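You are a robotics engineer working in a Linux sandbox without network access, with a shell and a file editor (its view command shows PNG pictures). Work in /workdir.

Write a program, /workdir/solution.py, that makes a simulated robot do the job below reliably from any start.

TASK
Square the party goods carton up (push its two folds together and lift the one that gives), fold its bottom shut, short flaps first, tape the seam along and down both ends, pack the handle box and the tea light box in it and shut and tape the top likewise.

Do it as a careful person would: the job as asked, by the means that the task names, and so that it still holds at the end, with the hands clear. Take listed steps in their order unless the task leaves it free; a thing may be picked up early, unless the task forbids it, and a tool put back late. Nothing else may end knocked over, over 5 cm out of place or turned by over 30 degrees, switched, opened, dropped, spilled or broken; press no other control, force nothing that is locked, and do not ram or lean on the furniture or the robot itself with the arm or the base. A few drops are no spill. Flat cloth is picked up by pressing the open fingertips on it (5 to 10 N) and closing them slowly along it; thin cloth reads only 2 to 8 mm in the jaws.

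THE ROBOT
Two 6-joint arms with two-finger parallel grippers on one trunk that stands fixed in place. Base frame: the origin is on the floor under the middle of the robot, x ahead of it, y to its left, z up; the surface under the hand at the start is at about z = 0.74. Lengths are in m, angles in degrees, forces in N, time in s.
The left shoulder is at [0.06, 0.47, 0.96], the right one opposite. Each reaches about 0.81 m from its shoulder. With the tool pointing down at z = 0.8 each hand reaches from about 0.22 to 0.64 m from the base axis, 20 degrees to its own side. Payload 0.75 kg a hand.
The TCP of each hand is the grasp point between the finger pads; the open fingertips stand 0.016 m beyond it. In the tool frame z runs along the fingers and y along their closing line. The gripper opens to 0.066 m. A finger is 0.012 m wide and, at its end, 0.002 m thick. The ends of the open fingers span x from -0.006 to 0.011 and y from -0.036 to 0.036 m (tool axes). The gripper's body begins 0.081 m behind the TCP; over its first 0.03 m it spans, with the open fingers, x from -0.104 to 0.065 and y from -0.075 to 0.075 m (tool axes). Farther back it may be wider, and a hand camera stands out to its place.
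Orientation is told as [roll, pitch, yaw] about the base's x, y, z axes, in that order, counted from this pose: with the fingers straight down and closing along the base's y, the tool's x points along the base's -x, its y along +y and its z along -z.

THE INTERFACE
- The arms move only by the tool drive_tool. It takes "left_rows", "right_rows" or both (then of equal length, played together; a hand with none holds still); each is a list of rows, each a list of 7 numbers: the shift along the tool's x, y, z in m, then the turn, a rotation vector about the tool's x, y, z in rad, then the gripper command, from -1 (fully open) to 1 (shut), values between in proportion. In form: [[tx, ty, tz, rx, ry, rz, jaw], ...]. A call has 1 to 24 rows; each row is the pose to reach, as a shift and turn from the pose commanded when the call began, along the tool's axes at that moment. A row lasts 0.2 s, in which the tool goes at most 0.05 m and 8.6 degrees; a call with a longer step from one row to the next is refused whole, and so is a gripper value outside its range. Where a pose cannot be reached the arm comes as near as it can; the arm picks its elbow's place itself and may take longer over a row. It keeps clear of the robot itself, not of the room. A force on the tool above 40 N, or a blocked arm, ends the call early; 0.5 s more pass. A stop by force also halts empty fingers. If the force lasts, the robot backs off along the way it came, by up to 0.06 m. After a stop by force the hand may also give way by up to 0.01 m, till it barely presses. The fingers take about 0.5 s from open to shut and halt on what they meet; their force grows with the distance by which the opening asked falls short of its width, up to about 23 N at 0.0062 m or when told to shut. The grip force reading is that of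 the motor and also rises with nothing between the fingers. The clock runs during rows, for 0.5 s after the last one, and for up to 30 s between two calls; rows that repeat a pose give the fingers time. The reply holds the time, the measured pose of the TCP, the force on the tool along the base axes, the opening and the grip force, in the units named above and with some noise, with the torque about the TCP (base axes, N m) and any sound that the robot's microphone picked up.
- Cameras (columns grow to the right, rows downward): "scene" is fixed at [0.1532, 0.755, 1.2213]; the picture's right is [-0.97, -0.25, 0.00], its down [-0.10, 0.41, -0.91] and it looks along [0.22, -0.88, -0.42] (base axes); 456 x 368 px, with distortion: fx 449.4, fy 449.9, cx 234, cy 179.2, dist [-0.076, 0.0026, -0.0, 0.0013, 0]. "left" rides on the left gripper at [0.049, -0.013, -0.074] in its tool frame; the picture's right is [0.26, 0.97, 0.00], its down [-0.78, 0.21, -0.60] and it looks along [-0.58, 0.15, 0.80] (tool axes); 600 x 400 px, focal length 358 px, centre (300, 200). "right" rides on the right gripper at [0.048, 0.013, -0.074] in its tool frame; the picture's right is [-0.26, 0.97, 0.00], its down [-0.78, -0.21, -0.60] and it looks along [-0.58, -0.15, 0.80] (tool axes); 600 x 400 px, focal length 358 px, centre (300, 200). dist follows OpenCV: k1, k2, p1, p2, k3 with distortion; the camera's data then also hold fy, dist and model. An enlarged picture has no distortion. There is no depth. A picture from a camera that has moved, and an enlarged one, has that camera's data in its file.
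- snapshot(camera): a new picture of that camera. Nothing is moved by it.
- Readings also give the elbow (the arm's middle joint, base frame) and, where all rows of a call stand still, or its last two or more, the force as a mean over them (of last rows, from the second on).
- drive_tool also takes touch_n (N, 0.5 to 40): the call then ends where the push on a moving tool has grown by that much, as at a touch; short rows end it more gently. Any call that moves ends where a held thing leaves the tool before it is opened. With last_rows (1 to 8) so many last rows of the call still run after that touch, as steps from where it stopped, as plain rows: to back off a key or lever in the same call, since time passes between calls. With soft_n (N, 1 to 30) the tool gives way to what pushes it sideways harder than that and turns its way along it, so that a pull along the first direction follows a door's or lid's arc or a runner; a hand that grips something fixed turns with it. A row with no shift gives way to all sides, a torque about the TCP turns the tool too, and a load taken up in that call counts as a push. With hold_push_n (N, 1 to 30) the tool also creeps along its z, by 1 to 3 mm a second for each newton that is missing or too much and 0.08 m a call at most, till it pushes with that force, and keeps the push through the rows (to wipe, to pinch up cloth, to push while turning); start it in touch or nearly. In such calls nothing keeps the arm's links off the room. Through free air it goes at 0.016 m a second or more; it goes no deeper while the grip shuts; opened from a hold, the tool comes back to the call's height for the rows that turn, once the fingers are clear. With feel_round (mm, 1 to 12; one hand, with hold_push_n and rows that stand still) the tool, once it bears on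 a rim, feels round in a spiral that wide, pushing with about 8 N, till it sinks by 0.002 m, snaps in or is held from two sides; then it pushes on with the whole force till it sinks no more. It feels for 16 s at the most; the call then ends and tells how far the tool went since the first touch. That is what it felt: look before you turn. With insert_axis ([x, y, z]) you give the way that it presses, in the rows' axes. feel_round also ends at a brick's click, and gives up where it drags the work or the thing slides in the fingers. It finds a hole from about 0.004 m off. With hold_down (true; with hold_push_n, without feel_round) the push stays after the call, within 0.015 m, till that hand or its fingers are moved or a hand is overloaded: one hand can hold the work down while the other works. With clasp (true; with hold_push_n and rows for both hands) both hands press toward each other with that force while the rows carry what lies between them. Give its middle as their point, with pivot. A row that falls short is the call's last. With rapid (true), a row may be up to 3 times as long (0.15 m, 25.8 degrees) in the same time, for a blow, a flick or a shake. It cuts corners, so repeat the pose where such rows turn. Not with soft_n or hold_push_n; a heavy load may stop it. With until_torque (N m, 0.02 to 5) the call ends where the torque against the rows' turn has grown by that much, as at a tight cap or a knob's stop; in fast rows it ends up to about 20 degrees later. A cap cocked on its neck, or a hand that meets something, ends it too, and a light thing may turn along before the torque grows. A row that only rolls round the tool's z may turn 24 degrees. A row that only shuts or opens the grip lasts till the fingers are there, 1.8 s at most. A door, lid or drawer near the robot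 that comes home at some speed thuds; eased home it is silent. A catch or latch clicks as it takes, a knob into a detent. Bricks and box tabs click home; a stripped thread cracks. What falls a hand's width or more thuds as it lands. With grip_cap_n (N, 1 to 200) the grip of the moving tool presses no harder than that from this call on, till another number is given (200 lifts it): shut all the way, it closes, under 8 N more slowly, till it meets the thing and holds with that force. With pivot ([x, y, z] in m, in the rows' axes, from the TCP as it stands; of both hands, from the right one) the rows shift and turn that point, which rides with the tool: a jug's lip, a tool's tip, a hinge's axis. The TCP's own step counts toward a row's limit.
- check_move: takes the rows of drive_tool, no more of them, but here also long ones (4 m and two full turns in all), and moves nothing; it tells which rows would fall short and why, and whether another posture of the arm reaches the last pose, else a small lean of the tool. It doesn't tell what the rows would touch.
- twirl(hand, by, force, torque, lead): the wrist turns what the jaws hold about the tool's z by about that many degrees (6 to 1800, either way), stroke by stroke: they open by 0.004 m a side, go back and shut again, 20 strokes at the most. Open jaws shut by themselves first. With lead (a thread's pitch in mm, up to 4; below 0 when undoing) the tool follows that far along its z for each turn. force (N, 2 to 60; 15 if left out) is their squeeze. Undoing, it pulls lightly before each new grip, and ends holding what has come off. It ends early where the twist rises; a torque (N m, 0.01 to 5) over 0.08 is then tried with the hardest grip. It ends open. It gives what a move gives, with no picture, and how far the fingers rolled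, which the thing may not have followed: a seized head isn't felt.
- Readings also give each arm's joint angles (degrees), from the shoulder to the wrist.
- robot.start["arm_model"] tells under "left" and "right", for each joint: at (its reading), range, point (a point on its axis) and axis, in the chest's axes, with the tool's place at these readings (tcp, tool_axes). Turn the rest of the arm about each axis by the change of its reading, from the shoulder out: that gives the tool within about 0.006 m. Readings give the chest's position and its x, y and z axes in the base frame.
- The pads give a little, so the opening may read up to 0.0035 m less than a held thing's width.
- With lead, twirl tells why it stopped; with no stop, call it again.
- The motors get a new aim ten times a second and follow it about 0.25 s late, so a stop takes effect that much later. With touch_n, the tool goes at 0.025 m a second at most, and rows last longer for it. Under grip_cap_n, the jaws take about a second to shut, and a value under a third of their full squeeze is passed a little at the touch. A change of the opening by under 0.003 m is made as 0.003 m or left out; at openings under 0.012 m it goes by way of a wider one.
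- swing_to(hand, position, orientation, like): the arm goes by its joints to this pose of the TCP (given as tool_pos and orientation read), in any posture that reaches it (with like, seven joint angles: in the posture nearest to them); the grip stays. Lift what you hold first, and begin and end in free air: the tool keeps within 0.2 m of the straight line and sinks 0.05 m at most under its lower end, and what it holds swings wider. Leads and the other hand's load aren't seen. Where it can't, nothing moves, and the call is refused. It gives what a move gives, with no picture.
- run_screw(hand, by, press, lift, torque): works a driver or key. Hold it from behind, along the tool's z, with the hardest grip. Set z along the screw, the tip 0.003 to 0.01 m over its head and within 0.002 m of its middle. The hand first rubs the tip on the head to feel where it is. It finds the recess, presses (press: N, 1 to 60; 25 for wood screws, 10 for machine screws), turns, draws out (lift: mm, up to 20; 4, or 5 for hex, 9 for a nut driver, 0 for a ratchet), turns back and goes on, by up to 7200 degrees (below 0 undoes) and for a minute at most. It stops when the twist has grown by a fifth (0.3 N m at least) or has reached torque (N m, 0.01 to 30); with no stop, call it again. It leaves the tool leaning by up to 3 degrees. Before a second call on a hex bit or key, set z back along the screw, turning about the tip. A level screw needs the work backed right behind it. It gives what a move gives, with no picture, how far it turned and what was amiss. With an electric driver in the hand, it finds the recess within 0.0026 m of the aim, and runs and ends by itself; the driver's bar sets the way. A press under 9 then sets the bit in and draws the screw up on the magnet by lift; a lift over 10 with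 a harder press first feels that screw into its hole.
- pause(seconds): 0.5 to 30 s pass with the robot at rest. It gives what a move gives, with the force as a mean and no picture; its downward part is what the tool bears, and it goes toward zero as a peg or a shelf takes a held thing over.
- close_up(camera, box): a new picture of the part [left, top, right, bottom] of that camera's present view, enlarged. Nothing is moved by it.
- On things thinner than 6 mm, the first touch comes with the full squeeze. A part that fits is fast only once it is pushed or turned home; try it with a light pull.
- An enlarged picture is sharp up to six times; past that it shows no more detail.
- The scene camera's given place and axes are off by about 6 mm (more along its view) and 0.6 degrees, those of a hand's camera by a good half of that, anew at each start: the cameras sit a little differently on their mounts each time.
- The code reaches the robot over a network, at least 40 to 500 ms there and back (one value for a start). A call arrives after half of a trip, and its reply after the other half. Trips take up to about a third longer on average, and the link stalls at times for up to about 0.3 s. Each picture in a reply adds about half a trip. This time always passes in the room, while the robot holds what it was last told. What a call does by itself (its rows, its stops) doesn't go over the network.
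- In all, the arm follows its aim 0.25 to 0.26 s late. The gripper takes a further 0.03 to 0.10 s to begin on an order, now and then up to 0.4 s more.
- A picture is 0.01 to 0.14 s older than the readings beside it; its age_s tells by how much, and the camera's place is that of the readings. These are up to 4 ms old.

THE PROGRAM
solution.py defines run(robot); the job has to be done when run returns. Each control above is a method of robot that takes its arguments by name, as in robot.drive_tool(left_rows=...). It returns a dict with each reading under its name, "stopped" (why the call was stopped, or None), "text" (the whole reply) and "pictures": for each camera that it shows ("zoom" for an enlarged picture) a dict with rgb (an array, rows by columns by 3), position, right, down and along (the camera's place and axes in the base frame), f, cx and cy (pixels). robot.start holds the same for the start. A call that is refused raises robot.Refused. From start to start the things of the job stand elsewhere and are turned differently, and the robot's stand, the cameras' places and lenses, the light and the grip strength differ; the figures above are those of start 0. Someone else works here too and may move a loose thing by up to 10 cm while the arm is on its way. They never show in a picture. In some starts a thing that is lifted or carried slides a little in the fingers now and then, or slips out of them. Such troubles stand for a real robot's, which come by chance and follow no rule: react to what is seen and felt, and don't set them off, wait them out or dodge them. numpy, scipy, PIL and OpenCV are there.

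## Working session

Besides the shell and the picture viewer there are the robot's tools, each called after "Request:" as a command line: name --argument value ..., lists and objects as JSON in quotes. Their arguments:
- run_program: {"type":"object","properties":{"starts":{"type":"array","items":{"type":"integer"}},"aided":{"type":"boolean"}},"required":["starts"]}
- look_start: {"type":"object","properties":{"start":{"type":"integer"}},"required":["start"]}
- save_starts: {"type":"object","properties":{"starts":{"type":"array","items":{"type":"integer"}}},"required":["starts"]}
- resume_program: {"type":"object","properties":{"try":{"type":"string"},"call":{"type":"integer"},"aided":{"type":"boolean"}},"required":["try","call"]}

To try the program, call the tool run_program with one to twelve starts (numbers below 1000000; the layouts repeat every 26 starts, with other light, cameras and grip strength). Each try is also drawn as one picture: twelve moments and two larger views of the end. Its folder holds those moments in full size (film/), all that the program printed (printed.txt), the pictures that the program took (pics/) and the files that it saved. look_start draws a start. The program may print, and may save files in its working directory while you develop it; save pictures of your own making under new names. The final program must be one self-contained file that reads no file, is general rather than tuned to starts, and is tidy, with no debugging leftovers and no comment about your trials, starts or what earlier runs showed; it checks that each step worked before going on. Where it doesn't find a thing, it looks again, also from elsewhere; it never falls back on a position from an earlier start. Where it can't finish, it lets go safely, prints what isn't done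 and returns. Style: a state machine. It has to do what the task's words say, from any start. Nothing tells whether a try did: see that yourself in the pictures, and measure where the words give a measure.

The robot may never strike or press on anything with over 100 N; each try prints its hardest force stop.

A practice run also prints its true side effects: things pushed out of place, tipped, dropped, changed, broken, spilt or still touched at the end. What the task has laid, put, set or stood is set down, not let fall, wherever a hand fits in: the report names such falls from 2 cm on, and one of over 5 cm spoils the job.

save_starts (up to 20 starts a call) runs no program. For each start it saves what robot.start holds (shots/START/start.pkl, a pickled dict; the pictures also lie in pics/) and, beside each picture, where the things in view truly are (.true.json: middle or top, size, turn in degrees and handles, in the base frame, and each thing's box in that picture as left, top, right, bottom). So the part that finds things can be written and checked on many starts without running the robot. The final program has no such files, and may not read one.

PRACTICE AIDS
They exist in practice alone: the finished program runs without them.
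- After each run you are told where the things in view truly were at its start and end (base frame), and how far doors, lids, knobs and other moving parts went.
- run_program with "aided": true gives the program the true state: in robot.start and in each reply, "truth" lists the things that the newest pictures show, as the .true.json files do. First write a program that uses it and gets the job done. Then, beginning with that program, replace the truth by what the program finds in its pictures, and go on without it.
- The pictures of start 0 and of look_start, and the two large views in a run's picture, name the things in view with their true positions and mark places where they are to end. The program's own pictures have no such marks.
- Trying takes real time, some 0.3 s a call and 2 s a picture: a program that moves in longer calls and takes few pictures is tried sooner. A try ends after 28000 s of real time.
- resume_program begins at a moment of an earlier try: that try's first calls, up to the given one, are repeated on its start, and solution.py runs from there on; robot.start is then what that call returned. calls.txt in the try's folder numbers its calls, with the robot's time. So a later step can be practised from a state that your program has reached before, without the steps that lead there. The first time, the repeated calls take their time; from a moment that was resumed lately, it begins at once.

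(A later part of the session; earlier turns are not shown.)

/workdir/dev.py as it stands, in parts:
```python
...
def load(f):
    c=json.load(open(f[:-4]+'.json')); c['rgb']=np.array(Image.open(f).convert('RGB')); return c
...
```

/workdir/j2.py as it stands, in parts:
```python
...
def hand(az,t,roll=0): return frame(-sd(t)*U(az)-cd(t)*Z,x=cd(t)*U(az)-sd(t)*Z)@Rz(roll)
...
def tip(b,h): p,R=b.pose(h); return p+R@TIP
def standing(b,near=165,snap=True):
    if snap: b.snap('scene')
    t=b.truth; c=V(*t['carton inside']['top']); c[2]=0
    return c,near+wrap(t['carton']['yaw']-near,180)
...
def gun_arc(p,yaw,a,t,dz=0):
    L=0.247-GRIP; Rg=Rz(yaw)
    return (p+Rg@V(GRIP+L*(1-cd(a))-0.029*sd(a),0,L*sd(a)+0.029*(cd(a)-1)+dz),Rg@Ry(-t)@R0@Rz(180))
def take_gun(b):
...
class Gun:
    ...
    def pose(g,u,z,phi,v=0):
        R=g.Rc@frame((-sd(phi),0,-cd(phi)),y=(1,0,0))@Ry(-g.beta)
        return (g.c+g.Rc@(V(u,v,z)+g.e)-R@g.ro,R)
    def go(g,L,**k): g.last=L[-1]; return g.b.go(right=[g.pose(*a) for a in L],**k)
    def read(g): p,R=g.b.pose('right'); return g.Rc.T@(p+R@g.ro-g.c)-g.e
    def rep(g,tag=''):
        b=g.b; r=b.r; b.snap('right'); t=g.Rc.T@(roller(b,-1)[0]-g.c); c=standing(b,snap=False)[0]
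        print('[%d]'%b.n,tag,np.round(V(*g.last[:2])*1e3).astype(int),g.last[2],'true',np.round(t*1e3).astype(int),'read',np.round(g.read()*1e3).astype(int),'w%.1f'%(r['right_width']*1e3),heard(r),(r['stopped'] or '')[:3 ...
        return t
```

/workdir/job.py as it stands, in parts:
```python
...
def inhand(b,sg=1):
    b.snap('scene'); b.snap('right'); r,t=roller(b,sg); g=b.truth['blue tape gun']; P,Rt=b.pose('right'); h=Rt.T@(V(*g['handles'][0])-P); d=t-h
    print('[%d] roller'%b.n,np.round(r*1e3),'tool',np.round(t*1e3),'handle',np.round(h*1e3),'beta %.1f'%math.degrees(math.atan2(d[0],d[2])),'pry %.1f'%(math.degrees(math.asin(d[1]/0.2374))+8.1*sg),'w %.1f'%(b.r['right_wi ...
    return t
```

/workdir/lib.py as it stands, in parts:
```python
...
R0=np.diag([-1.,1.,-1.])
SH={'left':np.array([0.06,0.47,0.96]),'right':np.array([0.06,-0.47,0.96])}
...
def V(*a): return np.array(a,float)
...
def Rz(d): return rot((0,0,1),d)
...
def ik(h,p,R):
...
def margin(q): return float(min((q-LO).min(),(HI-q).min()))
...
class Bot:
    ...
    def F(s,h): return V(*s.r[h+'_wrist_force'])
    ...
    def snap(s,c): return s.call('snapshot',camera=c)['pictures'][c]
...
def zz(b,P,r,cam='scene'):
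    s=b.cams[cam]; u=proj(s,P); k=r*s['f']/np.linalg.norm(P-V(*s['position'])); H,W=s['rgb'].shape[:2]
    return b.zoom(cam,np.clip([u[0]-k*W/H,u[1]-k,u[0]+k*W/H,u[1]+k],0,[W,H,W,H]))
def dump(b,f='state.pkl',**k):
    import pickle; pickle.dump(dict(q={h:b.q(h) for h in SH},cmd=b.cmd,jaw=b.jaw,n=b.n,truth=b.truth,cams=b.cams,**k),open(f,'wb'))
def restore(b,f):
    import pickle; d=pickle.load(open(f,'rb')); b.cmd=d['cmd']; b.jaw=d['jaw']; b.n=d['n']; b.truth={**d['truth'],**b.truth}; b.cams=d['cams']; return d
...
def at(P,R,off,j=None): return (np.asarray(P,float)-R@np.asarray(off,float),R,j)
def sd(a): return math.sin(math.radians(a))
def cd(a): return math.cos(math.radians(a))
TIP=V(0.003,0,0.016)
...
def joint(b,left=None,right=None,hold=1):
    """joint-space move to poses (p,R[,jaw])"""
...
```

```bash
cd /workdir && cat job.py && echo ------------- && cat j2.py && echo ------------ && cat solution.py && echo ------------ && cat dry.py
```

```text
from lib import *
class Tips:
    """two shut hands in a frame"""
    def __init__(s,b,fr,RT,j=1):
        s.b=b; s.c,s.Rc=fr; s.RT=RT; s.C={}; s.j=j
        for h in RT: s.C[h]=s.Rc.T@(b.cmd[h][0]+b.cmd[h][1]@TIP-s.c)
    def tip(s,h): p,R=s.b.pose(h); return s.Rc.T@(p+R@TIP-s.c)
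    def mv(s,l=None,r=None,**k):
        a={}
        for h,t in (('left',l),('right',r)):
            if t is None: continue
            L=t if isinstance(t,list) else [t]
            s.C[h]=V(*L[-1]); a[h]=[at(s.c+s.Rc@V(*x),s.Rc@s.RT[h],TIP,s.j) for x in L]
        return s.b.go(**a,**k)
    def rep(s,tag,cam='scene'): rep(s.b,tag,list(s.RT),cam,(s.c,s.Rc))
def wall(b): return b.truth['carton left wall']['now']
def crack(b):
    yl=0.12; yr=-0.29
    T=Tips(b,cframe(b),{'left':Rx(-30)@R0,'right':Rx(28)@R0})
    T.mv((0,yl+.02,.85),(0,yr-.02,.85))
    T.mv((0,yl+.02,.755),(0,yr-.02,.755),step=0.02)
    T.mv((0,yl+.02,.734),(0,yr-.02,.736),step=0.005,hold=2); T.rep('down',None)
    z0={h:T.tip(h)[2] for h in SH}; C=T.C
    for dl,dr in ((0.001,0.0075),(0.001,0.0055),(0.001,0.0095),(0.001,0.0075)):
        T.c,T.Rc=cframe(b)
        G={'left':V(0,yl+.008,z0['left']+dl),'right':V(0,yr-.008,z0['right']+dr)}
        T.mv(G['left']+V(0,0.01,0),G['right']-V(0,0.01,0),step=0.005,hold=1)
        T.mv(G['left'],G['right'],step=0.005,hold=1)
        for i in range(4):
            e={h:G[h]-T.tip(h) for h in SH}
            if max(abs(e[h][2]) for h in SH)<0.0005: break
            T.mv(C['left']+e['left']*V(1,0,1),C['right']+e['right']*V(1,0,1),hold=1)
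        T.rep('set',None)
        T.mv(C['left']-V(0.003,.018,0),C['right']+V(-0.003,.018,0),step=0.005,hold=1); T.rep('touch',None)
        T.mv(C['left']-V(0.008,.02,0),C['right']+V(-0.008,.02,0),step=0.005,hold=1); T.rep('sq',None)
        T.mv(None,C['right']+V(0,0,.025),step=0.005,hold=2); T.rep('lift')
        if wall(b)>5: return T
        T.mv(None,C['right']+V(0,0,-.022),step=0.005)
        T.mv(C['left']+V(0.01,.04,0),C['right']-V(-0.01,.04,0),step=0.01,hold=1); T.rep('off')
    raise RuntimeError('no crack')
def sframe(b):
    """standing carton: centre on table, x across (front->back), y to the left wall"""
    t=b.truth; f=V(*t['carton']['centre']); k=V(*t['carton back wall']['centre']); c=(f+k)/2; c[2]=0
    return c,Rz(t['carton']['yaw']+90)
def take_gun(b):
    g=b.truth['blue tape gun']; Rg=Rz(g['yaw']); p=V(*g['handles'][0]); R=Rg@R0
    b.go(right=(p+V(0,0,0.2),R,-1))
    b.go(right=(p+V(0,0,0.06),R),hold=1)
    e=p+V(0,0,0.06)-b.pose('right')[0]; e[2]=0
    b.go(right=(p+e+V(0,0,-0.005),R),hold=1,step=0.015)
    b.go(right=(None,None,1.),hold=6,grip_cap_n=13)
    def lift(a,t): return (p+Rg@V(0.247*(1-cd(a))-0.029*sd(a),0,0.247*sd(a)+0.029*(cd(a)-1)+0.008),Rg@Ry(-t)@R0)
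    b.go(right=[lift(a,a*35/55) for a in range(5,56,5)],step=0.015)
    b.go(right=(None,None,1.),hold=3,grip_cap_n=200)
    b.go(right=(b.cmd['right'][0]+V(0,0,0.1),Rg@R0),hold=2,step=0.02,astep=4)
def roller(b,sg=1):
    """true roller centre (base frame) and in the read tool frame"""
    g=b.truth['blue tape gun']; P,Rt=b.pose('right'); h=V(*g['handles'][0]); d=unit(V(*g['centre'])-h)
    y=sg*unit(Rt[:,1]-d*(Rt[:,1]@d)); a=math.degrees(math.atan2(0.017,0.0935))
    gx=d*cd(a)-y*sd(a); gy=y*cd(a)+d*sd(a)
    r=h+0.235*gx-0.0335*gy
    return r,Rt.T@(r-P)
class Gun:
    """roller centre commanded in the carton frame; s = drawing direction (+1: toward the left wall)"""
    def __init__(g,b,fr,s,ro):
        g.b=b; g.c,g.Rc=fr; g.s=s; g.set(ro); g.e=V(0,0,0)
    def set(g,ro):
        g.ro=ro; g.piv=Ry(math.degrees(math.atan2(ro[0],ro[2])))
    def pose(g,P,phi):
        Rg=g.Rc@frame((0,-g.s*sd(phi),-cd(phi)),y=(0,-g.s,0) if abs(phi)<80 else (0,0,1)); R=Rg@g.piv.T
        return (g.c+g.Rc@(V(*P)+g.e)-R@g.ro,R)
    def go(g,L,**k): g.last=L[-1]; return g.b.go(right=[g.pose(*a) for a in L],**k)
    def true(g): g.b.snap('right'); return g.Rc.T@(roller(g.b)[0]-g.c)
    def rep(g,tag,cam='scene'):
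        r=g.b.r; t=g.true(); extra=' '.join(l for l in r['text'].splitlines() if 'heard' in l)+' w%.1f'%(r['right_width']*1e3)
        print('[%d]'%g.b.n,tag,'roller',np.round(t*1e3).astype(int),'F',np.round(g.Rc.T@V(*r['right_wrist_force'])).astype(int),(r['stopped'] or '')[:50],extra,end='')
        old=dict(g.b.truth); ang(g.b,cam); g.b.truth={**old,**g.b.truth}
        for k,v in g.b.truth.items():
            if 'tape' in k and 'gun' not in k: print('     ',v)
        return t

def inhand(b,sg=1):
    b.snap('scene'); b.snap('right'); r,t=roller(b,sg); g=b.truth['blue tape gun']; P,Rt=b.pose('right'); h=Rt.T@(V(*g['handles'][0])-P); d=t-h
    print('[%d] roller'%b.n,np.round(r*1e3),'tool',np.round(t*1e3),'handle',np.round(h*1e3),'beta %.1f'%math.degrees(math.atan2(d[0],d[2])),'pry %.1f'%(math.degrees(math.asin(d[1]/0.2374))+8.1*sg),'w %.1f'%(b.r['right_width']*1e3),b.r['right_gripper_force'])
    return t
-------------
from lib import *
from job import roller,inhand
def U(a): return V(cd(a),sd(a),0)
Z=V(0,0,1)
def hand(az,t,roll=0): return frame(-sd(t)*U(az)-cd(t)*Z,x=cd(t)*U(az)-sd(t)*Z)@Rz(roll)
def wrap(a,m=360): return (a+m/2)%m-m/2
def heard(r): return ' '.join(l[7:] for l in r['text'].splitlines() if l.startswith('heard'))
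def tip(b,h): p,R=b.pose(h); return p+R@TIP
def standing(b,near=165,snap=True):
    if snap: b.snap('scene')
    t=b.truth; c=V(*t['carton inside']['top']); c[2]=0
    return c,near+wrap(t['carton']['yaw']-near,180)
def steer(b,c0,a0,c1,a1,half,z,lap=0.012):
    """point clasp; a = azimuth of the left hand's wall"""
    az=lambda h,a: np.clip(a,60,135) if h=='left' else np.clip(a,40,115)+180
    def P(h,c,a,d,dz=0): return at(c+U(a)*(half+d)*(1 if h=='left' else -1)+Z*(z+dz),hand(az(h,a),85),TIP,1)
    both=lambda f,**k: b.go(left=f('left'),right=f('right'),**k)
    joint(b,*[P(h,c0,a0,0.05,0.14) for h in SH]); both(lambda h:P(h,c0,a0,0.03),hold=1)
    both(lambda h:P(h,c0,a0,-lap),step=0.01,hold=1)
    n=int(abs(a1-a0)/5)+2
    both(lambda h:[P(h,c0+(c1-c0)*s,a0+(a1-a0)*s,-lap) for s in np.linspace(0,1,n)],step=0.02,hold=2)
    both(lambda h:P(h,c1,a1,0.03),step=0.01); both(lambda h:P(h,c1,a1,0.05,0.14))
GRIP=0.012
def gun_arc(p,yaw,a,t,dz=0):
    L=0.247-GRIP; Rg=Rz(yaw)
    return (p+Rg@V(GRIP+L*(1-cd(a))-0.029*sd(a),0,L*sd(a)+0.029*(cd(a)-1)+dz),Rg@Ry(-t)@R0@Rz(180))
def take_gun(b):
    g=b.truth['blue tape gun']; p=V(*g['handles'][0]); yaw=g['yaw']; P,R=gun_arc(p,yaw,0,0)
    joint(b,right=(P+Z*0.2,R,-1))
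    b.go(right=(P+Z*0.06,R,-1),hold=1)
    e=P+Z*0.06-b.pose('right')[0]; e[2]=0
    b.go(right=(P+e-Z*0.003,R),hold=1,step=0.015)
    b.go(right=(None,None,1.),hold=4)
    b.go(right=[(P+V(-0.03,0,0)*s+Z*0.3*s,R) for s in (0.3,1)],step=0.015,hold=2); inhand(b,-1)
    return p,yaw
class Gun:
    def __init__(g,b,c,psi,ro):
        g.b=b; g.c=c; g.Rc=Rz(psi); g.e=V(0,0,0); g.set(ro)
    def set(g,ro): g.ro=ro; g.beta=math.degrees(math.atan2(ro[0],ro[2]))
    def pose(g,u,z,phi,v=0):
        R=g.Rc@frame((-sd(phi),0,-cd(phi)),y=(1,0,0))@Ry(-g.beta)
        return (g.c+g.Rc@(V(u,v,z)+g.e)-R@g.ro,R)
    def go(g,L,**k): g.last=L[-1]; return g.b.go(right=[g.pose(*a) for a in L],**k)
    def read(g): p,R=g.b.pose('right'); return g.Rc.T@(p+R@g.ro-g.c)-g.e
    def rep(g,tag=''):
        b=g.b; r=b.r; b.snap('right'); t=g.Rc.T@(roller(b,-1)[0]-g.c); c=standing(b,snap=False)[0]
        print('[%d]'%b.n,tag,np.round(V(*g.last[:2])*1e3).astype(int),g.last[2],'true',np.round(t*1e3).astype(int),'read',np.round(g.read()*1e3).astype(int),'w%.1f'%(r['right_width']*1e3),heard(r),(r['stopped'] or '')[:30],np.round(g.Rc.T@(c-g.c)*1e3).astype(int)[:2])
        return t
------------
import sys; sys.path.insert(0,'/workdir')
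from j2 import *
def run(robot):
    b=Bot(robot,False); cm=dict(b.cmd); d=restore(b,'/workdir/runs/042_start7/state.pkl'); b.cmd=cm; b.jaw={'left':1,'right':1}; b.n=269
    b.call('pause',seconds=0.5)
    for h,p,az in (('left',V(0.42,0.05,1.06),120),('right',V(0.35,-0.3,1.06),240)):
        R=hand(az,25); b.swing(h,p,R,post(h,p,R))
    P=V(0.42,0.2,1.05); w=unit(P-V(*b.cams['scene']['position'])); z=unit(np.cross(w,(0.8,0.2,0)));  z*=-np.sign(z[1])
    for R,j in ((frame(z,x=w),-1),(frame(z,x=w),1),(frame(z,y=w),-1)):
        joint(b,left=(P,R,j),hold=5); zz(b,P-0.09*z,0.13); np.save('pose%d.npy'%b.n,np.column_stack([b.pose('left')[1],b.pose('left')[0]])); print(b.q('left'))
    joint(b,left=(V(0.3,0.2,1.1),hand(110,30)))
    c,psi=standing(b); print(c,psi)
    take_gun(b)
    dump(b)
------------
"""kinematic dry run: python3 dry.py runs/NNN (state.pkl) | shots/N"""
import sys,pickle,runpy,os
from lib import *
class Fake:
    class Refused(Exception): pass
    def __init__(s,src):
        if os.path.exists(src+'/state.pkl'):
            d=pickle.load(open(src+'/state.pkl','rb')); s.cmd=dict(d['cmd']); s.truth=list(d['truth'].values()); s.cams=d['cams']
            s.q=d.get('q') or {h:min(ik(h,*s.cmd[h]),key=lambda q:abs(q[3])) for h in SH}
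        else:
            import lay
            d=pickle.load(open(src+'/start.pkl','rb')); s.cmd={h:(V(*d[h+'_tool_pos']),rpy2R(d[h+'_orientation'])) for h in SH}
            s.q={h:q6(d[h+'_joint angles']) for h in SH}; s.truth=list(lay.things(src.split('/')[-1]).values()); s.cams=d['pictures']
        s.start=s.rep(); s.worst={h:999 for h in SH}
    def rep(s):
        r={'stopped':None,'text':'','truth':s.truth,'pictures':{**{k:s.cams['scene'] for k in ('left','right','zoom')},**s.cams},'time_s':0}
        for h in SH:
            r.update({h+'_tool_pos':list(s.cmd[h][0]),h+'_orientation':list(R2rpy(s.cmd[h][1])),h+'_wrist_force':[0,0,0],h+'_ft_torque':[0,0,0],h+'_width':0.02,h+'_joint angles':q7(s.q[h]),h+'_gripper_force':0})
        return r
    def drive_tool(s,**k):
        for h in SH:
            rows=k.get(h+'_rows')
            if not rows: continue
            p0,R0_=s.cmd[h]
            for r in rows:
                p=p0+R0_@V(*r[:3]); R=R0_@Rot.from_rotvec(r[3:6]).as_matrix(); s.q[h]=near_ik(h,p,R,s.q[h]); s.worst[h]=min(s.worst[h],margin(s.q[h]))
            s.cmd[h]=(p,R)
        return s.rep()
    def swing_to(s,hand,position,orientation,like=None):
        s.cmd[hand]=(V(*position),rpy2R(orientation)); S=ik(hand,*s.cmd[hand]); q=q6(like) if like else s.q[hand]
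        s.q[hand]=min([a for a in S if margin(a)>0],key=lambda a:np.abs(a-q).sum()); return s.rep()
    def __getattr__(s,n): return lambda **k: s.rep()
os.makedirs('/tmp/dry',exist_ok=True); f=Fake(os.path.abspath(sys.argv[1])); os.chdir('/tmp/dry')
import io,contextlib
buf=io.StringIO()
try:
    with contextlib.redirect_stdout(buf): runpy.run_path('/workdir/solution.py')['run'](f)
finally:
    L=buf.getvalue().splitlines(); print('\n'.join(l for l in L if 'WARN' in l or len(sys.argv)>2)); print('dry: margin',f.worst,{h:np.round(f.q[h]) for h in SH})
```

```bash
cd /workdir && ls runs/047_start7 runs/047_start7/pics && tail -22 runs/047_start7/calls.txt | cut -c1-200 && cat runs/047_start7/printed.txt | tail -20
```

```text
runs/047_start7:
calls.txt
film
film.png
log.txt
pics
pose275.npy
pose277.npy
pose279.npy
printed.txt
solution.py
state.pkl

runs/047_start7/pics:
327_zoom.json
327_zoom.png
330_zoom.json
330_zoom.png
332_zoom.json
332_zoom.png
334_scene.json
334_scene.png
341_scene.json
341_scene.png
342_right.json
342_right.png
267 350.6 s drive_tool
268 352.1 s drive_tool
269 353.2 s pause
270 356.8 s swing_to
271 359.2 s swing_to
272 364.6 s drive_tool
273 365.5 s drive_tool
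274 365.6 s close_up
275 368.1 s drive_tool
276 368.2 s close_up
277 372.2 s drive_tool
278 372.4 s close_up
279 376.2 s drive_tool
280 376.4 s snapshot
281 381.9 s drive_tool
282 384.1 s drive_tool
283 385.9 s drive_tool
284 387.8 s drive_tool
285 390.0 s drive_tool
286 393.0 s drive_tool
287 393.1 s snapshot
288 393.3 s snapshot
[  14.2   13.2  126.3  116.9   78.5 -162.9]
[  14.1   13.   126.5  117.1   78.6 -162.9]
[ 14.1  13.  126.3 117.3  78.5 -72.7]
[ 0.387 -0.115  0.   ] 170.0
[287] STOP r p(335 -550 882) dp(12 1 -186) F(-4 1 -1) T(-0.0 -0.2 0.0) w0.0 q(-16 -1 128 -0 55 167) stopped in row 10 (right hand): the held thing left the tool; the commanded
      stopped in row 10 (right hand): the held thing left the tool; the commanded pose is now the measured one
[289] roller [ 536. -602.  769.] tool [207.  43. 107.] handle [-27.   6. 114.] beta 91.9 pry 0.9 w 0.0 15.9
```

View /workdir/start0/pics/000_scene.png

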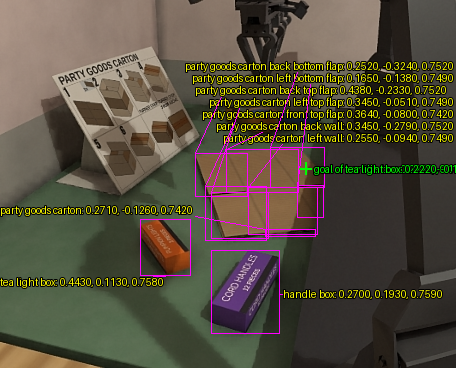

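```bash
cd /workdir && cat mont.py && python3 mont.py a 3 1 runs/047_start7/pics/327_zoom.png runs/047_start7/pics/330_zoom.png runs/047_start7/pics/332_zoom.png
```

```text
import sys
from PIL import Image, ImageDraw
# mont.py out cols scale files...
out,cols,sc=sys.argv[1],int(sys.argv[2]),float(sys.argv[3]); fs=sys.argv[4:]
ims=[Image.open(f).convert('RGB') for f in fs]
ims=[i.resize((int(i.width*sc),int(i.height*sc)),Image.LANCZOS) for i in ims]
w=max(i.width for i in ims);h=max(i.height for i in ims)
W=Image.new('RGB',(w*cols,h*((len(ims)+cols-1)//cols)))
for k,(i,f) in enumerate(zip(ims,fs)):
    ImageDraw.Draw(i).text((3,3),f.split('/')[-1][:-4],fill=(255,255,0)); W.paste(i,((k%cols)*w,(k//cols)*h))
W.save('/workdir/view/'+out+'.png')
```

View /workdir/view/a.png

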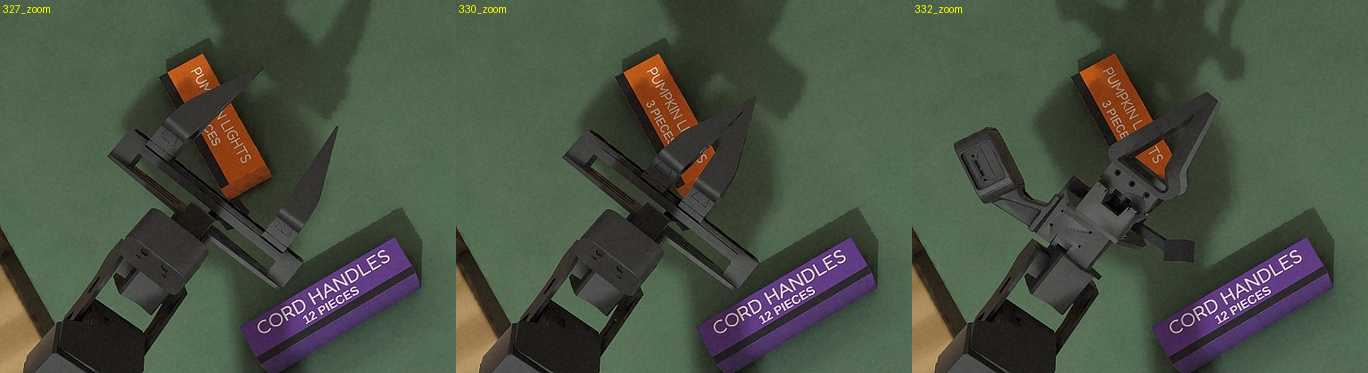

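```bash
cd /workdir && python3 - <<'E'
import re
s=open('j2.py').read()
old=s[s.index("    b.go(right=(None,None,1.),hold=4)"):s.index("class Gun")]
new='''    b.go(right=(None,None,1.),hold=6,grip_cap_n=13)
    b.go(right=[gun_arc(p+e,yaw,a,a*20/60,0.006) for a in range(5,61,5)],step=0.015)
    b.go(right=(None,None,1.),hold=3,grip_cap_n=200)
    P,R=b.cmd['right']
    b.go(right=(P+V(-0.04,0,0.08),Rz(yaw)@R0@Rz(180)),hold=2,step=0.02,astep=4); inhand(b,-1)
    return p,yaw
'''
s=s.replace(old,new).replace("P+e-Z*0.003","P+e-Z*0.005")
open('j2.py','w').write(s)
E
cat > solution.py <<'E'
import sys; sys.path.insert(0,'/workdir')
from j2 import *
def run(robot):
    b=Bot(robot,False); cm=dict(b.cmd); d=restore(b,'/workdir/runs/047_start7/state.pkl'); b.cmd=cm; b.jaw={'left':-1,'right':-1}; b.n=280
    import pickle; b.truth['blue tape gun']=pickle.load(open('/tmp/gun7.pkl','rb'))
    c,psi=standing(b,snap=False); print(c,psi,b.truth['blue tape gun'])
    take_gun(b)
    dump(b)
E
python3 dry.py runs/047_start7 v
```

```text
[ 0.387 -0.115  0.   ] 170.0 {'name': 'blue tape gun', 'centre': [0.438, -0.541, 0.769], 'size': [0.307, 0.125, 0.058], 'yaw': -3.0, 'tilt': 0, 'foot_top_z': [0.74, 0.798], 'handles': [[0.344, -0.553, 0.769]]}
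[290] roller [ 536. -602.  769.] tool [130.  37. 275.] handle [-104.    1.  275.] beta 90.0 pry 0.6 w 20.0 0
dry: margin {'left': 999, 'right': 6.253222346466885} {'left': array([ 40., -16., 106.,  16.,  66., -33.]), 'right': array([-14.,  -0.,  93.,  -0.,  87., 169.])}
```

Request:
resume_program --try "047_start7" --call 280 --aided true

```text
start 7: the program ran to its end; ended at 401 s after 11 calls; force stops 0; side effects: tape gun is still touched; picture: runs/048_start7/film.png
truly, at the start (base frame, m): party goods carton middle [0.387, -0.025, 0.742], turned -90.0 degrees; handle box middle [0.359, 0.245, 0.759], turned -70.0 degrees; party goods carton inside top [0.332, -0.025, 0.828], turned -90.0 degrees; tea light box middle [0.573, 0.256, 0.758], turned 177.0 degrees; party goods carton left bottom flap middle [0.287, 0.011, 0.749], turned to 0.0 degrees (shut 90.0, open 0.0); party goods carton front bottom flap middle [0.283, -0.025, 0.742], turned to 0.0 degrees (shut 90.0, open 0.0); party goods carton back bottom flap middle [0.282, -0.194, 0.752], turned to 0.0 degrees (shut 90.0, open 0.0); party goods carton left wall middle [0.387, 0.01, 0.749], turned to 2.0 degrees (shut 90.0, open 0.0); party goods carton back wall middle [0.386, -0.195, 0.752], turned to 178.0 degrees (shut 90.0, open 0.0); party goods carton left top flap middle [0.487, 0.009, 0.749], turned to 0.0 degrees (shut 90.0, open 0.0); party goods carton front top flap middle [0.491, -0.026, 0.742], turned to 0.0 degrees (shut 90.0, open 0.0); party goods carton back top flap middle [0.49, -0.196, 0.752], turned to 0.0 degrees (shut 90.0, open 0.0)
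truly, at the end (base frame, m): party goods carton middle [0.401, -0.029, 0.886], turned 170.0 degrees; handle box middle [0.368, 0.254, 0.767], turned -93.0 degrees; party goods carton inside top [0.387, -0.115, 0.941], turned 170.0 degrees; tea light box middle [0.573, 0.256, 0.758], turned 177.0 degrees; blue tape gun middle [0.419, -0.538, 0.959], turned 90.0 degrees; party goods carton front bottom flap middle [0.394, -0.072, 0.947], turned to 90.2 degrees (shut 90.0, open 0.0); party goods carton right bottom flap middle [0.308, -0.102, 0.943], turned to 90.0 degrees (shut 90.0, open 0.0); party goods carton right wall middle [0.266, -0.094, 0.886], turned to 89.4 degrees (shut 90.0, open 0.0); party goods carton back bottom flap middle [0.378, -0.157, 0.947], turned to 90.2 degrees (shut 90.0, open 0.0); party goods carton back wall middle [0.371, -0.2, 0.886], turned to 90.6 degrees (shut 90.0, open 0.0); party goods carton left bottom flap middle [0.464, -0.127, 0.943], turned to 90.0 degrees (shut 90.0, open 0.0); party goods carton front top flap middle [0.401, -0.032, 0.783], turned to 4.0 degrees (shut 90.0, open 0.0); party goods carton right top flap middle [0.266, -0.094, 0.786], turned to 0.0 degrees (shut 90.0, open 0.0); party goods carton left wall middle [0.506, -0.135, 0.886], turned to 89.4 degrees (shut 90.0, open 0.0); party goods carton back top flap middle [0.371, -0.2, 0.783], turned to -0.4 degrees (shut 90.0, open 0.0)
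truly, parts that move: party goods carton left bottom flap turns from 90 (shut) to 0 (open) degrees: 0 at the start, 0 to 90 on the way, 90 at the end; party goods carton front bottom flap turns from 90 (shut) to 0 (open) degrees: 0 at the start, 0 to 90.2 on the way, 90.2 at the end; party goods carton back bottom flap turns from 90 (shut) to 0 (open) degrees: 0 at the start, 0 to 90.2 on the way, 90.2 at the end; party goods carton left wall turns from 90 (shut) to 0 (open) degrees: 2 at the start, 2 to 89.4 on the way, 89.4 at the end; party goods carton back wall turns from 90 (shut) to 0 (open) degrees: 178 at the start, 90.6 to 178 on the way, 90.6 at the end; party goods carton left top flap turns from 90 (shut) to 0 (open) degrees: 0 at the start, 0 to 0 on the way, 0 at the end; party goods carton front top flap turns from 90 (shut) to 0 (open) degrees: 0 at the start, 0 to 4 on the way, 4 at the end; party goods carton back top flap turns from 90 (shut) to 0 (open) degrees: 0 at the start, -0.4 to 0 on the way, -0.4 at the end
[ 0.387 -0.115  0.   ] 170.0 {'name': 'blue tape gun', 'centre': [0.438, -0.541, 0.769], 'size': [0.307, 0.125, 0.058], 'yaw': -3.0, 'tilt': 0, 'foot_top_z': [0.74, 0.798], 'handles': [[0.344, -0.553, 0.769]]}
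[291] roller [ 416. -580.  815.] tool [ 13.  21. 228.] handle [14. -2. -8.] beta -0.2 pry -2.5 w 21.8 19.7
```

```bash
cd /workdir && cat /tmp/k.py; cat > /tmp/k2.py <<'E'
import sys; sys.path.insert(0,'/workdir')
from j2 import *
for beta in (0,10,18):
  for cx,cy,psi in ((0.387,-0.115,170),(0.38,-0.15,165),(0.38,-0.18,165)):
    ro=V(0.225*sd(beta),0.0335,0.225*cd(beta)); g=Gun(None,V(cx,cy,0),psi,ro); out=[]
    for top in (0.95,0.868):
      for u,z,phi in ((-0.16,top-0.05,28),(-0.1,top-0.045,28),(-0.11,top+0.012,38),(0,top,47),(0.12,top,55),(0.14,top-0.06,60),(0.2,top-0.06,60)):
        p,R=g.pose(u,z,phi); S=ik('right',p,R); w=np.linalg.norm(p-R[:,2]*L3-SH['right'])
        out.append('%3.0f/%3.0f/%3.0f'%(w*1e3,margin(S[0]) if S else -99,S[0][4] if S else 0))
    print(beta,cx,cy,psi,' '.join(out[:7]),'|',' '.join(out[7:]))
E
python3 /tmp/k2.py
```

```text
import sys; sys.path.insert(0,'/workdir')
from lib import *
def pose(c,psi,u,z,phi,sg,beta,v=0):
    Rc=Rz(psi); Rg=Rc@frame((-sd(phi),0,-cd(phi)),y=(-sg,0,0)); R=Rg@Ry(-beta); 
    return c+Rc@V(u,v,z)-Rg@V(0,-0.0335*sg,0.225),R
for cx,cy in ((0.38,-0.05),(0.38,-0.1),(0.38,-0.15),(0.41,-0.1)):
  for psi in (150,160,170):
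    o=''
    for sg,beta in ((-1,0),(-1,10),(-1,20),(-1,30)):
        best=None
        for zt in (0.95,):
            path=[(-0.16,zt+0.03,40),(-0.16,zt-0.05,28),(-0.10,zt-0.05,28),(-0.135,zt,30),(-0.135,zt+0.02,38),(-0.09,zt+0.03,38),(0,zt,40),(0.11,zt+0.02,55),(0.16,zt+0.02,60),(0.10,zt-0.05,60),(0.2,zt-0.05,60)]
            q=None; m=999; rr=0; Q=[]
            for a in path:
                p,R=pose(V(cx,cy,0),psi,*a,sg,beta); rr=max(rr,np.linalg.norm(p-0.2*R[:,2]-SH['right']))
                S=ik('right',p,R)
                if not S: m=-99; continue
                q=S[0] if q is None else near_ik('right',p,R,q); m=min(m,margin(q)); Q.append(q)
        Q=np.array(Q or [np.zeros(6)]); o+=' | r%.3f m%4d q4 %3d..%3d q5 %4d..%4d'%(rr,m,Q[:,4].min(),Q[:,4].max(),Q[:,5].min(),Q[:,5].max())
    print(cx,cy,psi,o)
0 0.387 -0.115 170 581/ 34/ 92 561/ 35/ 91 558/ 34/ 92 508/ 31/ 95 518/ 17/109 498/ 20/106 528/ 12/114 | 538/ 46/ 76 516/ 50/ 76 509/ 48/ 78 464/ 41/ 85 482/ 26/100 476/ 28/ 98 508/ 21/105
0 0.38 -0.15 165 557/ 37/ 89 539/ 36/ 90 540/ 34/ 92 500/ 28/ 98 521/ 13/113 503/ 16/110 537/  8/118 | 512/ 52/ 74 492/ 51/ 75 490/ 47/ 79 455/ 38/ 88 485/ 22/104 481/ 24/102 517/ 17/109
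0 0.38 -0.18 165 540/ 41/ 85 521/ 39/ 87 521/ 36/ 90 477/ 29/ 97 496/ 14/112 477/ 17/109 511/ 10/116 | 494/ 55/ 71 472/ 53/ 73 468/ 49/ 77 429/ 40/ 86 458/ 24/102 454/ 26/100 490/ 19/107
10 0.387 -0.115 170 556/ 48/ 78 535/ 48/ 78 532/ 47/ 79 480/ 43/ 83 490/ 27/ 99 468/ 29/ 97 500/ 22/104 | 512/ 52/ 62 488/ 58/ 63 481/ 61/ 65 433/ 53/ 73 452/ 36/ 90 445/ 36/ 90 478/ 30/ 96
10 0.38 -0.15 165 532/ 50/ 76 513/ 49/ 77 514/ 46/ 80 472/ 39/ 87 493/ 23/103 475/ 25/101 510/ 18/108 | 485/ 58/ 61 464/ 63/ 63 461/ 59/ 67 424/ 49/ 77 455/ 32/ 94 452/ 33/ 93 489/ 26/100
10 0.38 -0.18 165 516/ 53/ 73 496/ 51/ 75 496/ 48/ 78 449/ 40/ 86 469/ 23/103 449/ 25/101 485/ 18/108 | 468/ 62/ 58 445/ 66/ 60 441/ 62/ 64 399/ 50/ 76 429/ 32/ 94 424/ 34/ 92 463/ 27/ 99
18 0.387 -0.115 170 536/ 56/ 68 514/ 58/ 68 511/ 57/ 69 456/ 52/ 74 465/ 35/ 91 443/ 36/ 90 476/ 29/ 97 | 491/ 56/ 52 466/ 62/ 53 459/ 67/ 55 407/ 62/ 64 426/ 43/ 83 419/ 43/ 83 453/ 36/ 90
18 0.38 -0.15 165 512/ 60/ 66 492/ 59/ 67 493/ 56/ 70 448/ 48/ 78 469/ 30/ 96 450/ 32/ 94 487/ 25/101 | 464/ 62/ 51 442/ 68/ 52 438/ 70/ 56 398/ 58/ 68 430/ 39/ 87 426/ 39/ 87 465/ 32/ 94
18 0.38 -0.18 165 497/ 62/ 64 476/ 61/ 65 476/ 58/ 68 426/ 49/ 77 446/ 30/ 96 425/ 32/ 94 462/ 25/101 | 448/ 66/ 49 423/ 72/ 50 419/ 72/ 54 373/ 59/ 67 404/ 39/ 87 400/ 39/ 87 439/ 33/ 93
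```

View /workdir/runs/048_start7/film.png

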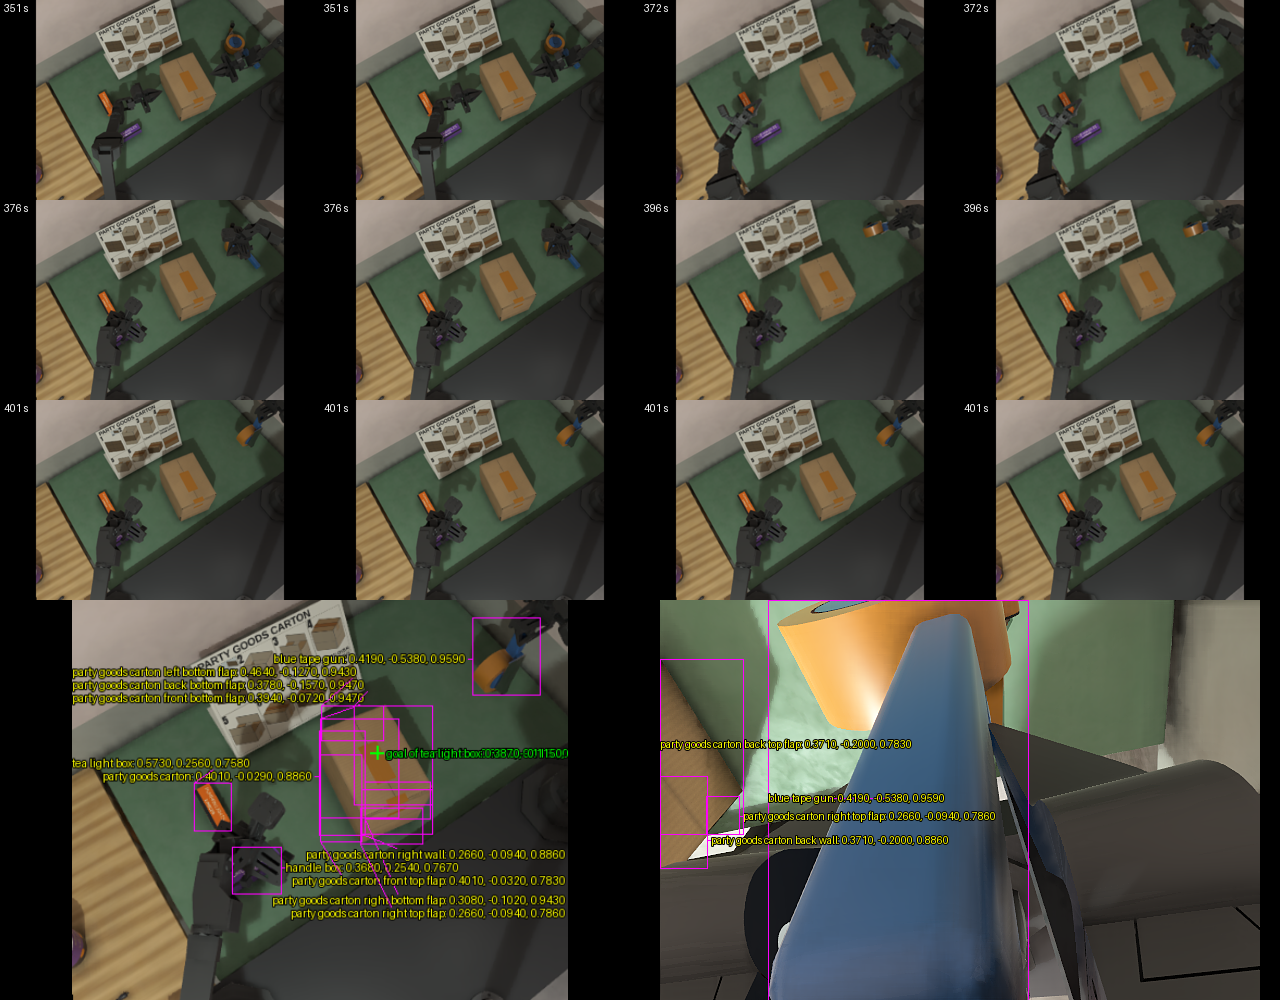

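```bash
cd /workdir && tail -2 runs/048_start7/calls.txt && cat > solution.py <<'E'
import sys; sys.path.insert(0,'/workdir')
from j2 import *
def run(robot):
    b=Bot(robot,False); d=restore(b,'/workdir/runs/048_start7/state.pkl')
    c,psi=standing(b,snap=False); top=0.95; Rc=Rz(psi)
    L=lambda z,v=-0.058: at(c+Rc@V(0,v,z),hand(psi-90,50),TIP,-1)
    joint(b,left=L(top+0.06,-0.08)); b.go(left=L(top+0.01),hold=1)
    b.go(left=L(top-0.03,-0.052),step=0.01,hold=1); print(Rc.T@(tip(b,'left')-c),b.F('left'))
    g=Gun(b,c,psi,V(0.013,0.021,0.228))
    P,R=b.cmd['right']; b.go(right=(P+Z*0.17,R))
    joint(b,right=g.pose(-0.1,top+0.06,40))
    g.go([(-0.165,top+0.03,38),(-0.16,top-0.05,28)],hold=2,step=0.02); t=g.rep('air')
    g.e+=V(-0.16,0,top-0.05)-t
    g.go([(-0.16,top-0.05,28)],hold=2); g.rep('air')
    for a in ((-0.13,top-0.05,28),(-0.115,top-0.05,28),(-0.10,top-0.05,28),(-0.10,top-0.035,28),(-0.10,top-0.02,28),(-0.10,top-0.005,30),(-0.10,top+0.008,35),(-0.09,top+0.005,38),(-0.08,top-0.008,40),(-0.04,top-0.01,43),(0,top-0.01,46),(0.04,top-0.01,49),(0.08,top-0.01,52),(0.11,top-0.01,55),(0.125,top-0.01,57),(0.125,top-0.025,60),(0.105,top-0.035,60),(0.10,top-0.05,60),(0.10,top-0.065,60)):
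        g.go([a],step=0.01,hold=1); g.rep()
    g.go([(0.17,top-0.06,60),(0.19,top+0.06,55)],step=0.02,hold=1); g.rep('off')
    b.snap('left'); zz(b,c+Z*0.92,0.17)
    dump(b)
E
python3 dry.py runs/048_start7
```

```text
290 400.9 s snapshot
291 401.0 s snapshot

dry: margin {'left': 30.7376369332937, 'right': 1.7866182365779082} {'left': array([ 46.,  39.,  69.,  53.,  51., -81.]), 'right': array([ 49.,  23.,  53., -22.,  86., -34.])}Traceback (most recent call last):
  File "/workdir/dry.py", line 37, in <module>
    with contextlib.redirect_stdout(buf): runpy.run_path('/workdir/solution.py')['run'](f)
                                          ~~~~~~~~~~~~~~~~~~~~~~~~~~~~~~~~~~~~~~~~~~~~~^^^
  File "/workdir/solution.py", line 14, in run
    g.go([(-0.16,top-0.05,28)],hold=2); g.rep('air')
    ~~~~^^^^^^^^^^^^^^^^^^^^^^^^^^^^^^
  File "/workdir/j2.py", line 46, in go
    def go(g,L,**k): g.last=L[-1]; return g.b.go(right=[g.pose(*a) for a in L],**k)
                                          ~~~~~~^^^^^^^^^^^^^^^^^^^^^^^^^^^^^^^^^^^
  File "/workdir/lib.py", line 99, in go
    if q2 is None or margin(q2)<0: raise RuntimeError(f'unreachable {tag} {h} row {k} p={p} z={R[:,2]} q={q2}')
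                                   ^^^^^^^^^^^^^^^^^^^^^^^^^^^^^^^^^^^^^^^^^^^^^^^^^^^^^^^^^^^^^^^^^^^^^^^^^^^^
RuntimeError: unreachable  right row 1 p=[ 0.4935 -0.0618  1.1236] z=[ 0.4715 -0.0253 -0.8815] q=None
```

```bash
cd /workdir && sed -i 's/g.e+=V(-0.16,0,top-0.05)-t/e=V(-0.16,0,top-0.05)-t; g.e+=e*(np.abs(e).max()<0.06)/' solution.py && python3 dry.py runs/048_start7
```

```text
dry: margin {'left': 30.7376369332937, 'right': 1.7866182365779082} {'left': array([ 46.,  39.,  69.,  53.,  51., -81.]), 'right': array([114.,  26.,  51., -57., 122.,   8.])}
```

Request:
resume_program --try "048_start7" --call 291 --aided true

```text
start 7: the program ran to its end; ended at 454 s after 51 calls; force stops 0; side effects: none; picture: runs/049_start7/film.png
truly, at the start (base frame, m): party goods carton middle [0.387, -0.025, 0.742], turned -90.0 degrees; handle box middle [0.359, 0.245, 0.759], turned -70.0 degrees; party goods carton inside top [0.332, -0.025, 0.828], turned -90.0 degrees; tea light box middle [0.573, 0.256, 0.758], turned 177.0 degrees; party goods carton left bottom flap middle [0.287, 0.011, 0.749], turned to 0.0 degrees (shut 90.0, open 0.0); party goods carton front bottom flap middle [0.283, -0.025, 0.742], turned to 0.0 degrees (shut 90.0, open 0.0); party goods carton back bottom flap middle [0.282, -0.194, 0.752], turned to 0.0 degrees (shut 90.0, open 0.0); party goods carton left wall middle [0.387, 0.01, 0.749], turned to 2.0 degrees (shut 90.0, open 0.0); party goods carton back wall middle [0.386, -0.195, 0.752], turned to 178.0 degrees (shut 90.0, open 0.0); party goods carton left top flap middle [0.487, 0.009, 0.749], turned to 0.0 degrees (shut 90.0, open 0.0); party goods carton front top flap middle [0.491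, -0.026, 0.742], turned to 0.0 degrees (shut 90.0, open 0.0); party goods carton back top flap middle [0.49, -0.196, 0.752], turned to 0.0 degrees (shut 90.0, open 0.0)
truly, at the end (base frame, m): party goods carton middle [0.401, -0.029, 0.886], turned 170.0 degrees; handle box middle [0.368, 0.254, 0.767], turned -93.0 degrees; party goods carton inside top [0.387, -0.115, 0.941], turned 170.0 degrees; tea light box middle [0.573, 0.256, 0.758], turned 177.0 degrees; party goods carton front bottom flap middle [0.394, -0.072, 0.947], turned to 90.2 degrees (shut 90.0, open 0.0); party goods carton left bottom flap middle [0.464, -0.127, 0.943], turned to 89.9 degrees (shut 90.0, open 0.0); party goods carton back bottom flap middle [0.378, -0.158, 0.947], turned to 90.1 degrees (shut 90.0, open 0.0); party goods carton right bottom flap middle [0.308, -0.102, 0.943], turned to 89.9 degrees (shut 90.0, open 0.0); party goods carton left wall middle [0.506, -0.135, 0.886], turned to 89.4 degrees (shut 90.0, open 0.0); party goods carton right wall middle [0.266, -0.094, 0.886], turned to 89.4 degrees (shut 90.0, open 0.0); party goods carton back wall middle [0.371, -0.2, 0.886], turned to 90.6 degrees (shut 90.0, open 0.0); party goods carton front top flap middle [0.401, -0.032, 0.783], turned to 3.9 degrees (shut 90.0, open 0.0); party goods carton right top flap middle [0.266, -0.094, 0.786], turned to 0.0 degrees (shut 90.0, open 0.0); carton leaflet middle [0.753, -0.084, 0.873], turned -92.0 degrees
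truly, parts that move: party goods carton left bottom flap turns from 90 (shut) to 0 (open) degrees: 0 at the start, 0 to 90 on the way, 89.9 at the end; party goods carton front bottom flap turns from 90 (shut) to 0 (open) degrees: 0 at the start, 0 to 90.2 on the way, 90.2 at the end; party goods carton back bottom flap turns from 90 (shut) to 0 (open) degrees: 0 at the start, 0 to 90.2 on the way, 90.1 at the end; party goods carton left wall turns from 90 (shut) to 0 (open) degrees: 2 at the start, 2 to 89.4 on the way, 89.4 at the end; party goods carton back wall turns from 90 (shut) to 0 (open) degrees: 178 at the start, 90.6 to 178 on the way, 90.6 at the end; party goods carton left top flap turns from 90 (shut) to 0 (open) degrees: 0 at the start, 0 to 0.1 on the way, 0.1 at the end; party goods carton front top flap turns from 90 (shut) to 0 (open) degrees: 0 at the start, 0 to 4 on the way, 3.9 at the end; party goods carton back top flap turns from 90 (shut) to 0 (open) degrees: 0 at the start, -0.4 to 0 on the way, -0.3 at the end
[-0.0071 -0.0482  0.9469] [ 0.6 -0.7  7.4]
[296] STOP r p(443 -273 1196) dp(6 -24 2) F(0 1 1) T(-0.0 0.1 -0.1) w0.0 q(38 13 50 -25 106 42) stopped in row 23 (right hand): the held thing left the tool; the commanded
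      stopped in row 23 (right hand): the held thing left the tool; the commanded pose is now the measured one
   WARN posture right [ 38.   12.9  50.1 -24.7 105.9  41.5] [ 65.5865  13.9525  53.6126 -37.592   95.3512 -25.0497]
[298] air [-160  900] 28 true [ -27  395 1003] read [-161    0  902] w0.0   [0 0]
[300] air [-160  900] 28 true [ -27  395 1003] read [-161    0  901] w0.0   [0 0]
[302]  [-130  900] 28 true [ -27  396 1003] read [-132    0  889] w0.0   [0 0]
[304]  [-115  900] 28 true [ -27  396 1003] read [-116    0  891] w0.0   [0 0]
[306]  [-100  900] 28 true [ -27  396 1003] read [-101   -2  892] w0.0   [0 0]
[308]  [-100  915] 28 true [ -27  396 1003] read [-100    2  907] w0.0   [0 0]
[310]  [-100  930] 28 true [ -27  395 1003] read [-101    1  932] w0.0   [0 0]
[312]  [-100  945] 30 true [ -27  397 1003] read [-101    2  943] w0.0   [0 0]
[314]  [-100  958] 35 true [ -28  399 1002] read [-101   -1  950] w0.0   [0 0]
[316]  [-90 955] 38 true [ -28  401 1002] read [-92   0 949] w0.0   [0 0]
[318]  [-80 942] 40 true [ -28  401 1002] read [-80   2 937] w0.0   [0 0]
[320]  [-40 940] 43 true [ -29  403 1001] read [-41  -2 933] w0.0   [0 0]
[322]  [  0 940] 46 true [ -29  405 1001] read [ -1  -1 936] w0.0   [0 0]
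[324]  [ 40 940] 49 true [ -29  405 1001] read [ 39  -2 942] w0.0   [0 0]
[326]  [ 80 940] 52 true [ -30  409 1000] read [ 77   3 939] w0.0   [0 0]
[328]  [110 940] 55 true [ -31  411 1000] read [107   2 939] w0.0   [0 0]
[330]  [125 940] 57 true [-32 413 999] read [122   0 939] w0.0   [0 0]
[332]  [125 925] 60 true [-32 414 999] read [123   0 928] w0.0   [0 0]
[334]  [105 915] 60 true [-34 418 998] read [104   1 910] w0.0   [0 0]
[336]  [100 900] 60 true [-34 417 998] read [ 98   0 899] w0.0   [0 0]
[338]  [100 885] 60 true [-32 415 999] read [ 98  -2 889] w0.0   [0 0]
[340] off [ 190 1010] 55 true [ -31  410 1000] read [ 191   -1 1008] w0.0   [0 0]
```

View /workdir/runs/049_start7/film.png

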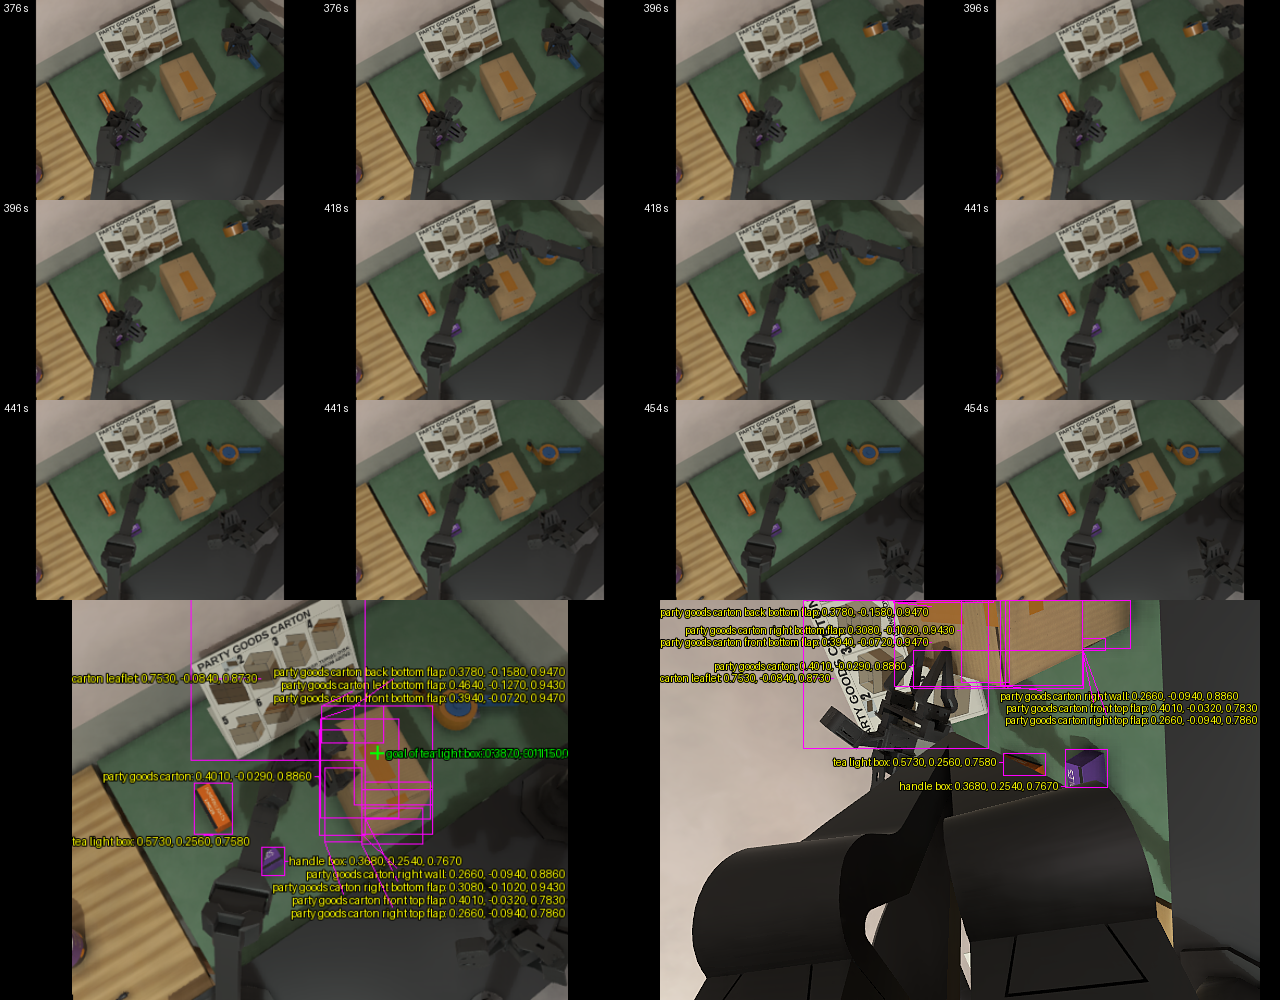

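```bash
cd /workdir && sed -n 289,298p runs/049_start7/calls.txt; ls runs/049_start7/film
```

```text
289 400.8 s drive_tool
290 400.9 s snapshot
291 401.0 s snapshot
292 403.3 s drive_tool
293 404.5 s drive_tool
294 406.4 s drive_tool
295 408.0 s drive_tool
296 413.6 s drive_tool
297 418.3 s drive_tool
298 418.4 s snapshot
00_376s.png
01_376s.png
02_396s.png
03_396s.png
04_396s.png
05_418s.png
06_418s.png
07_441s.png
08_441s.png
09_441s.png
10_454s.png
11_454s.png
```

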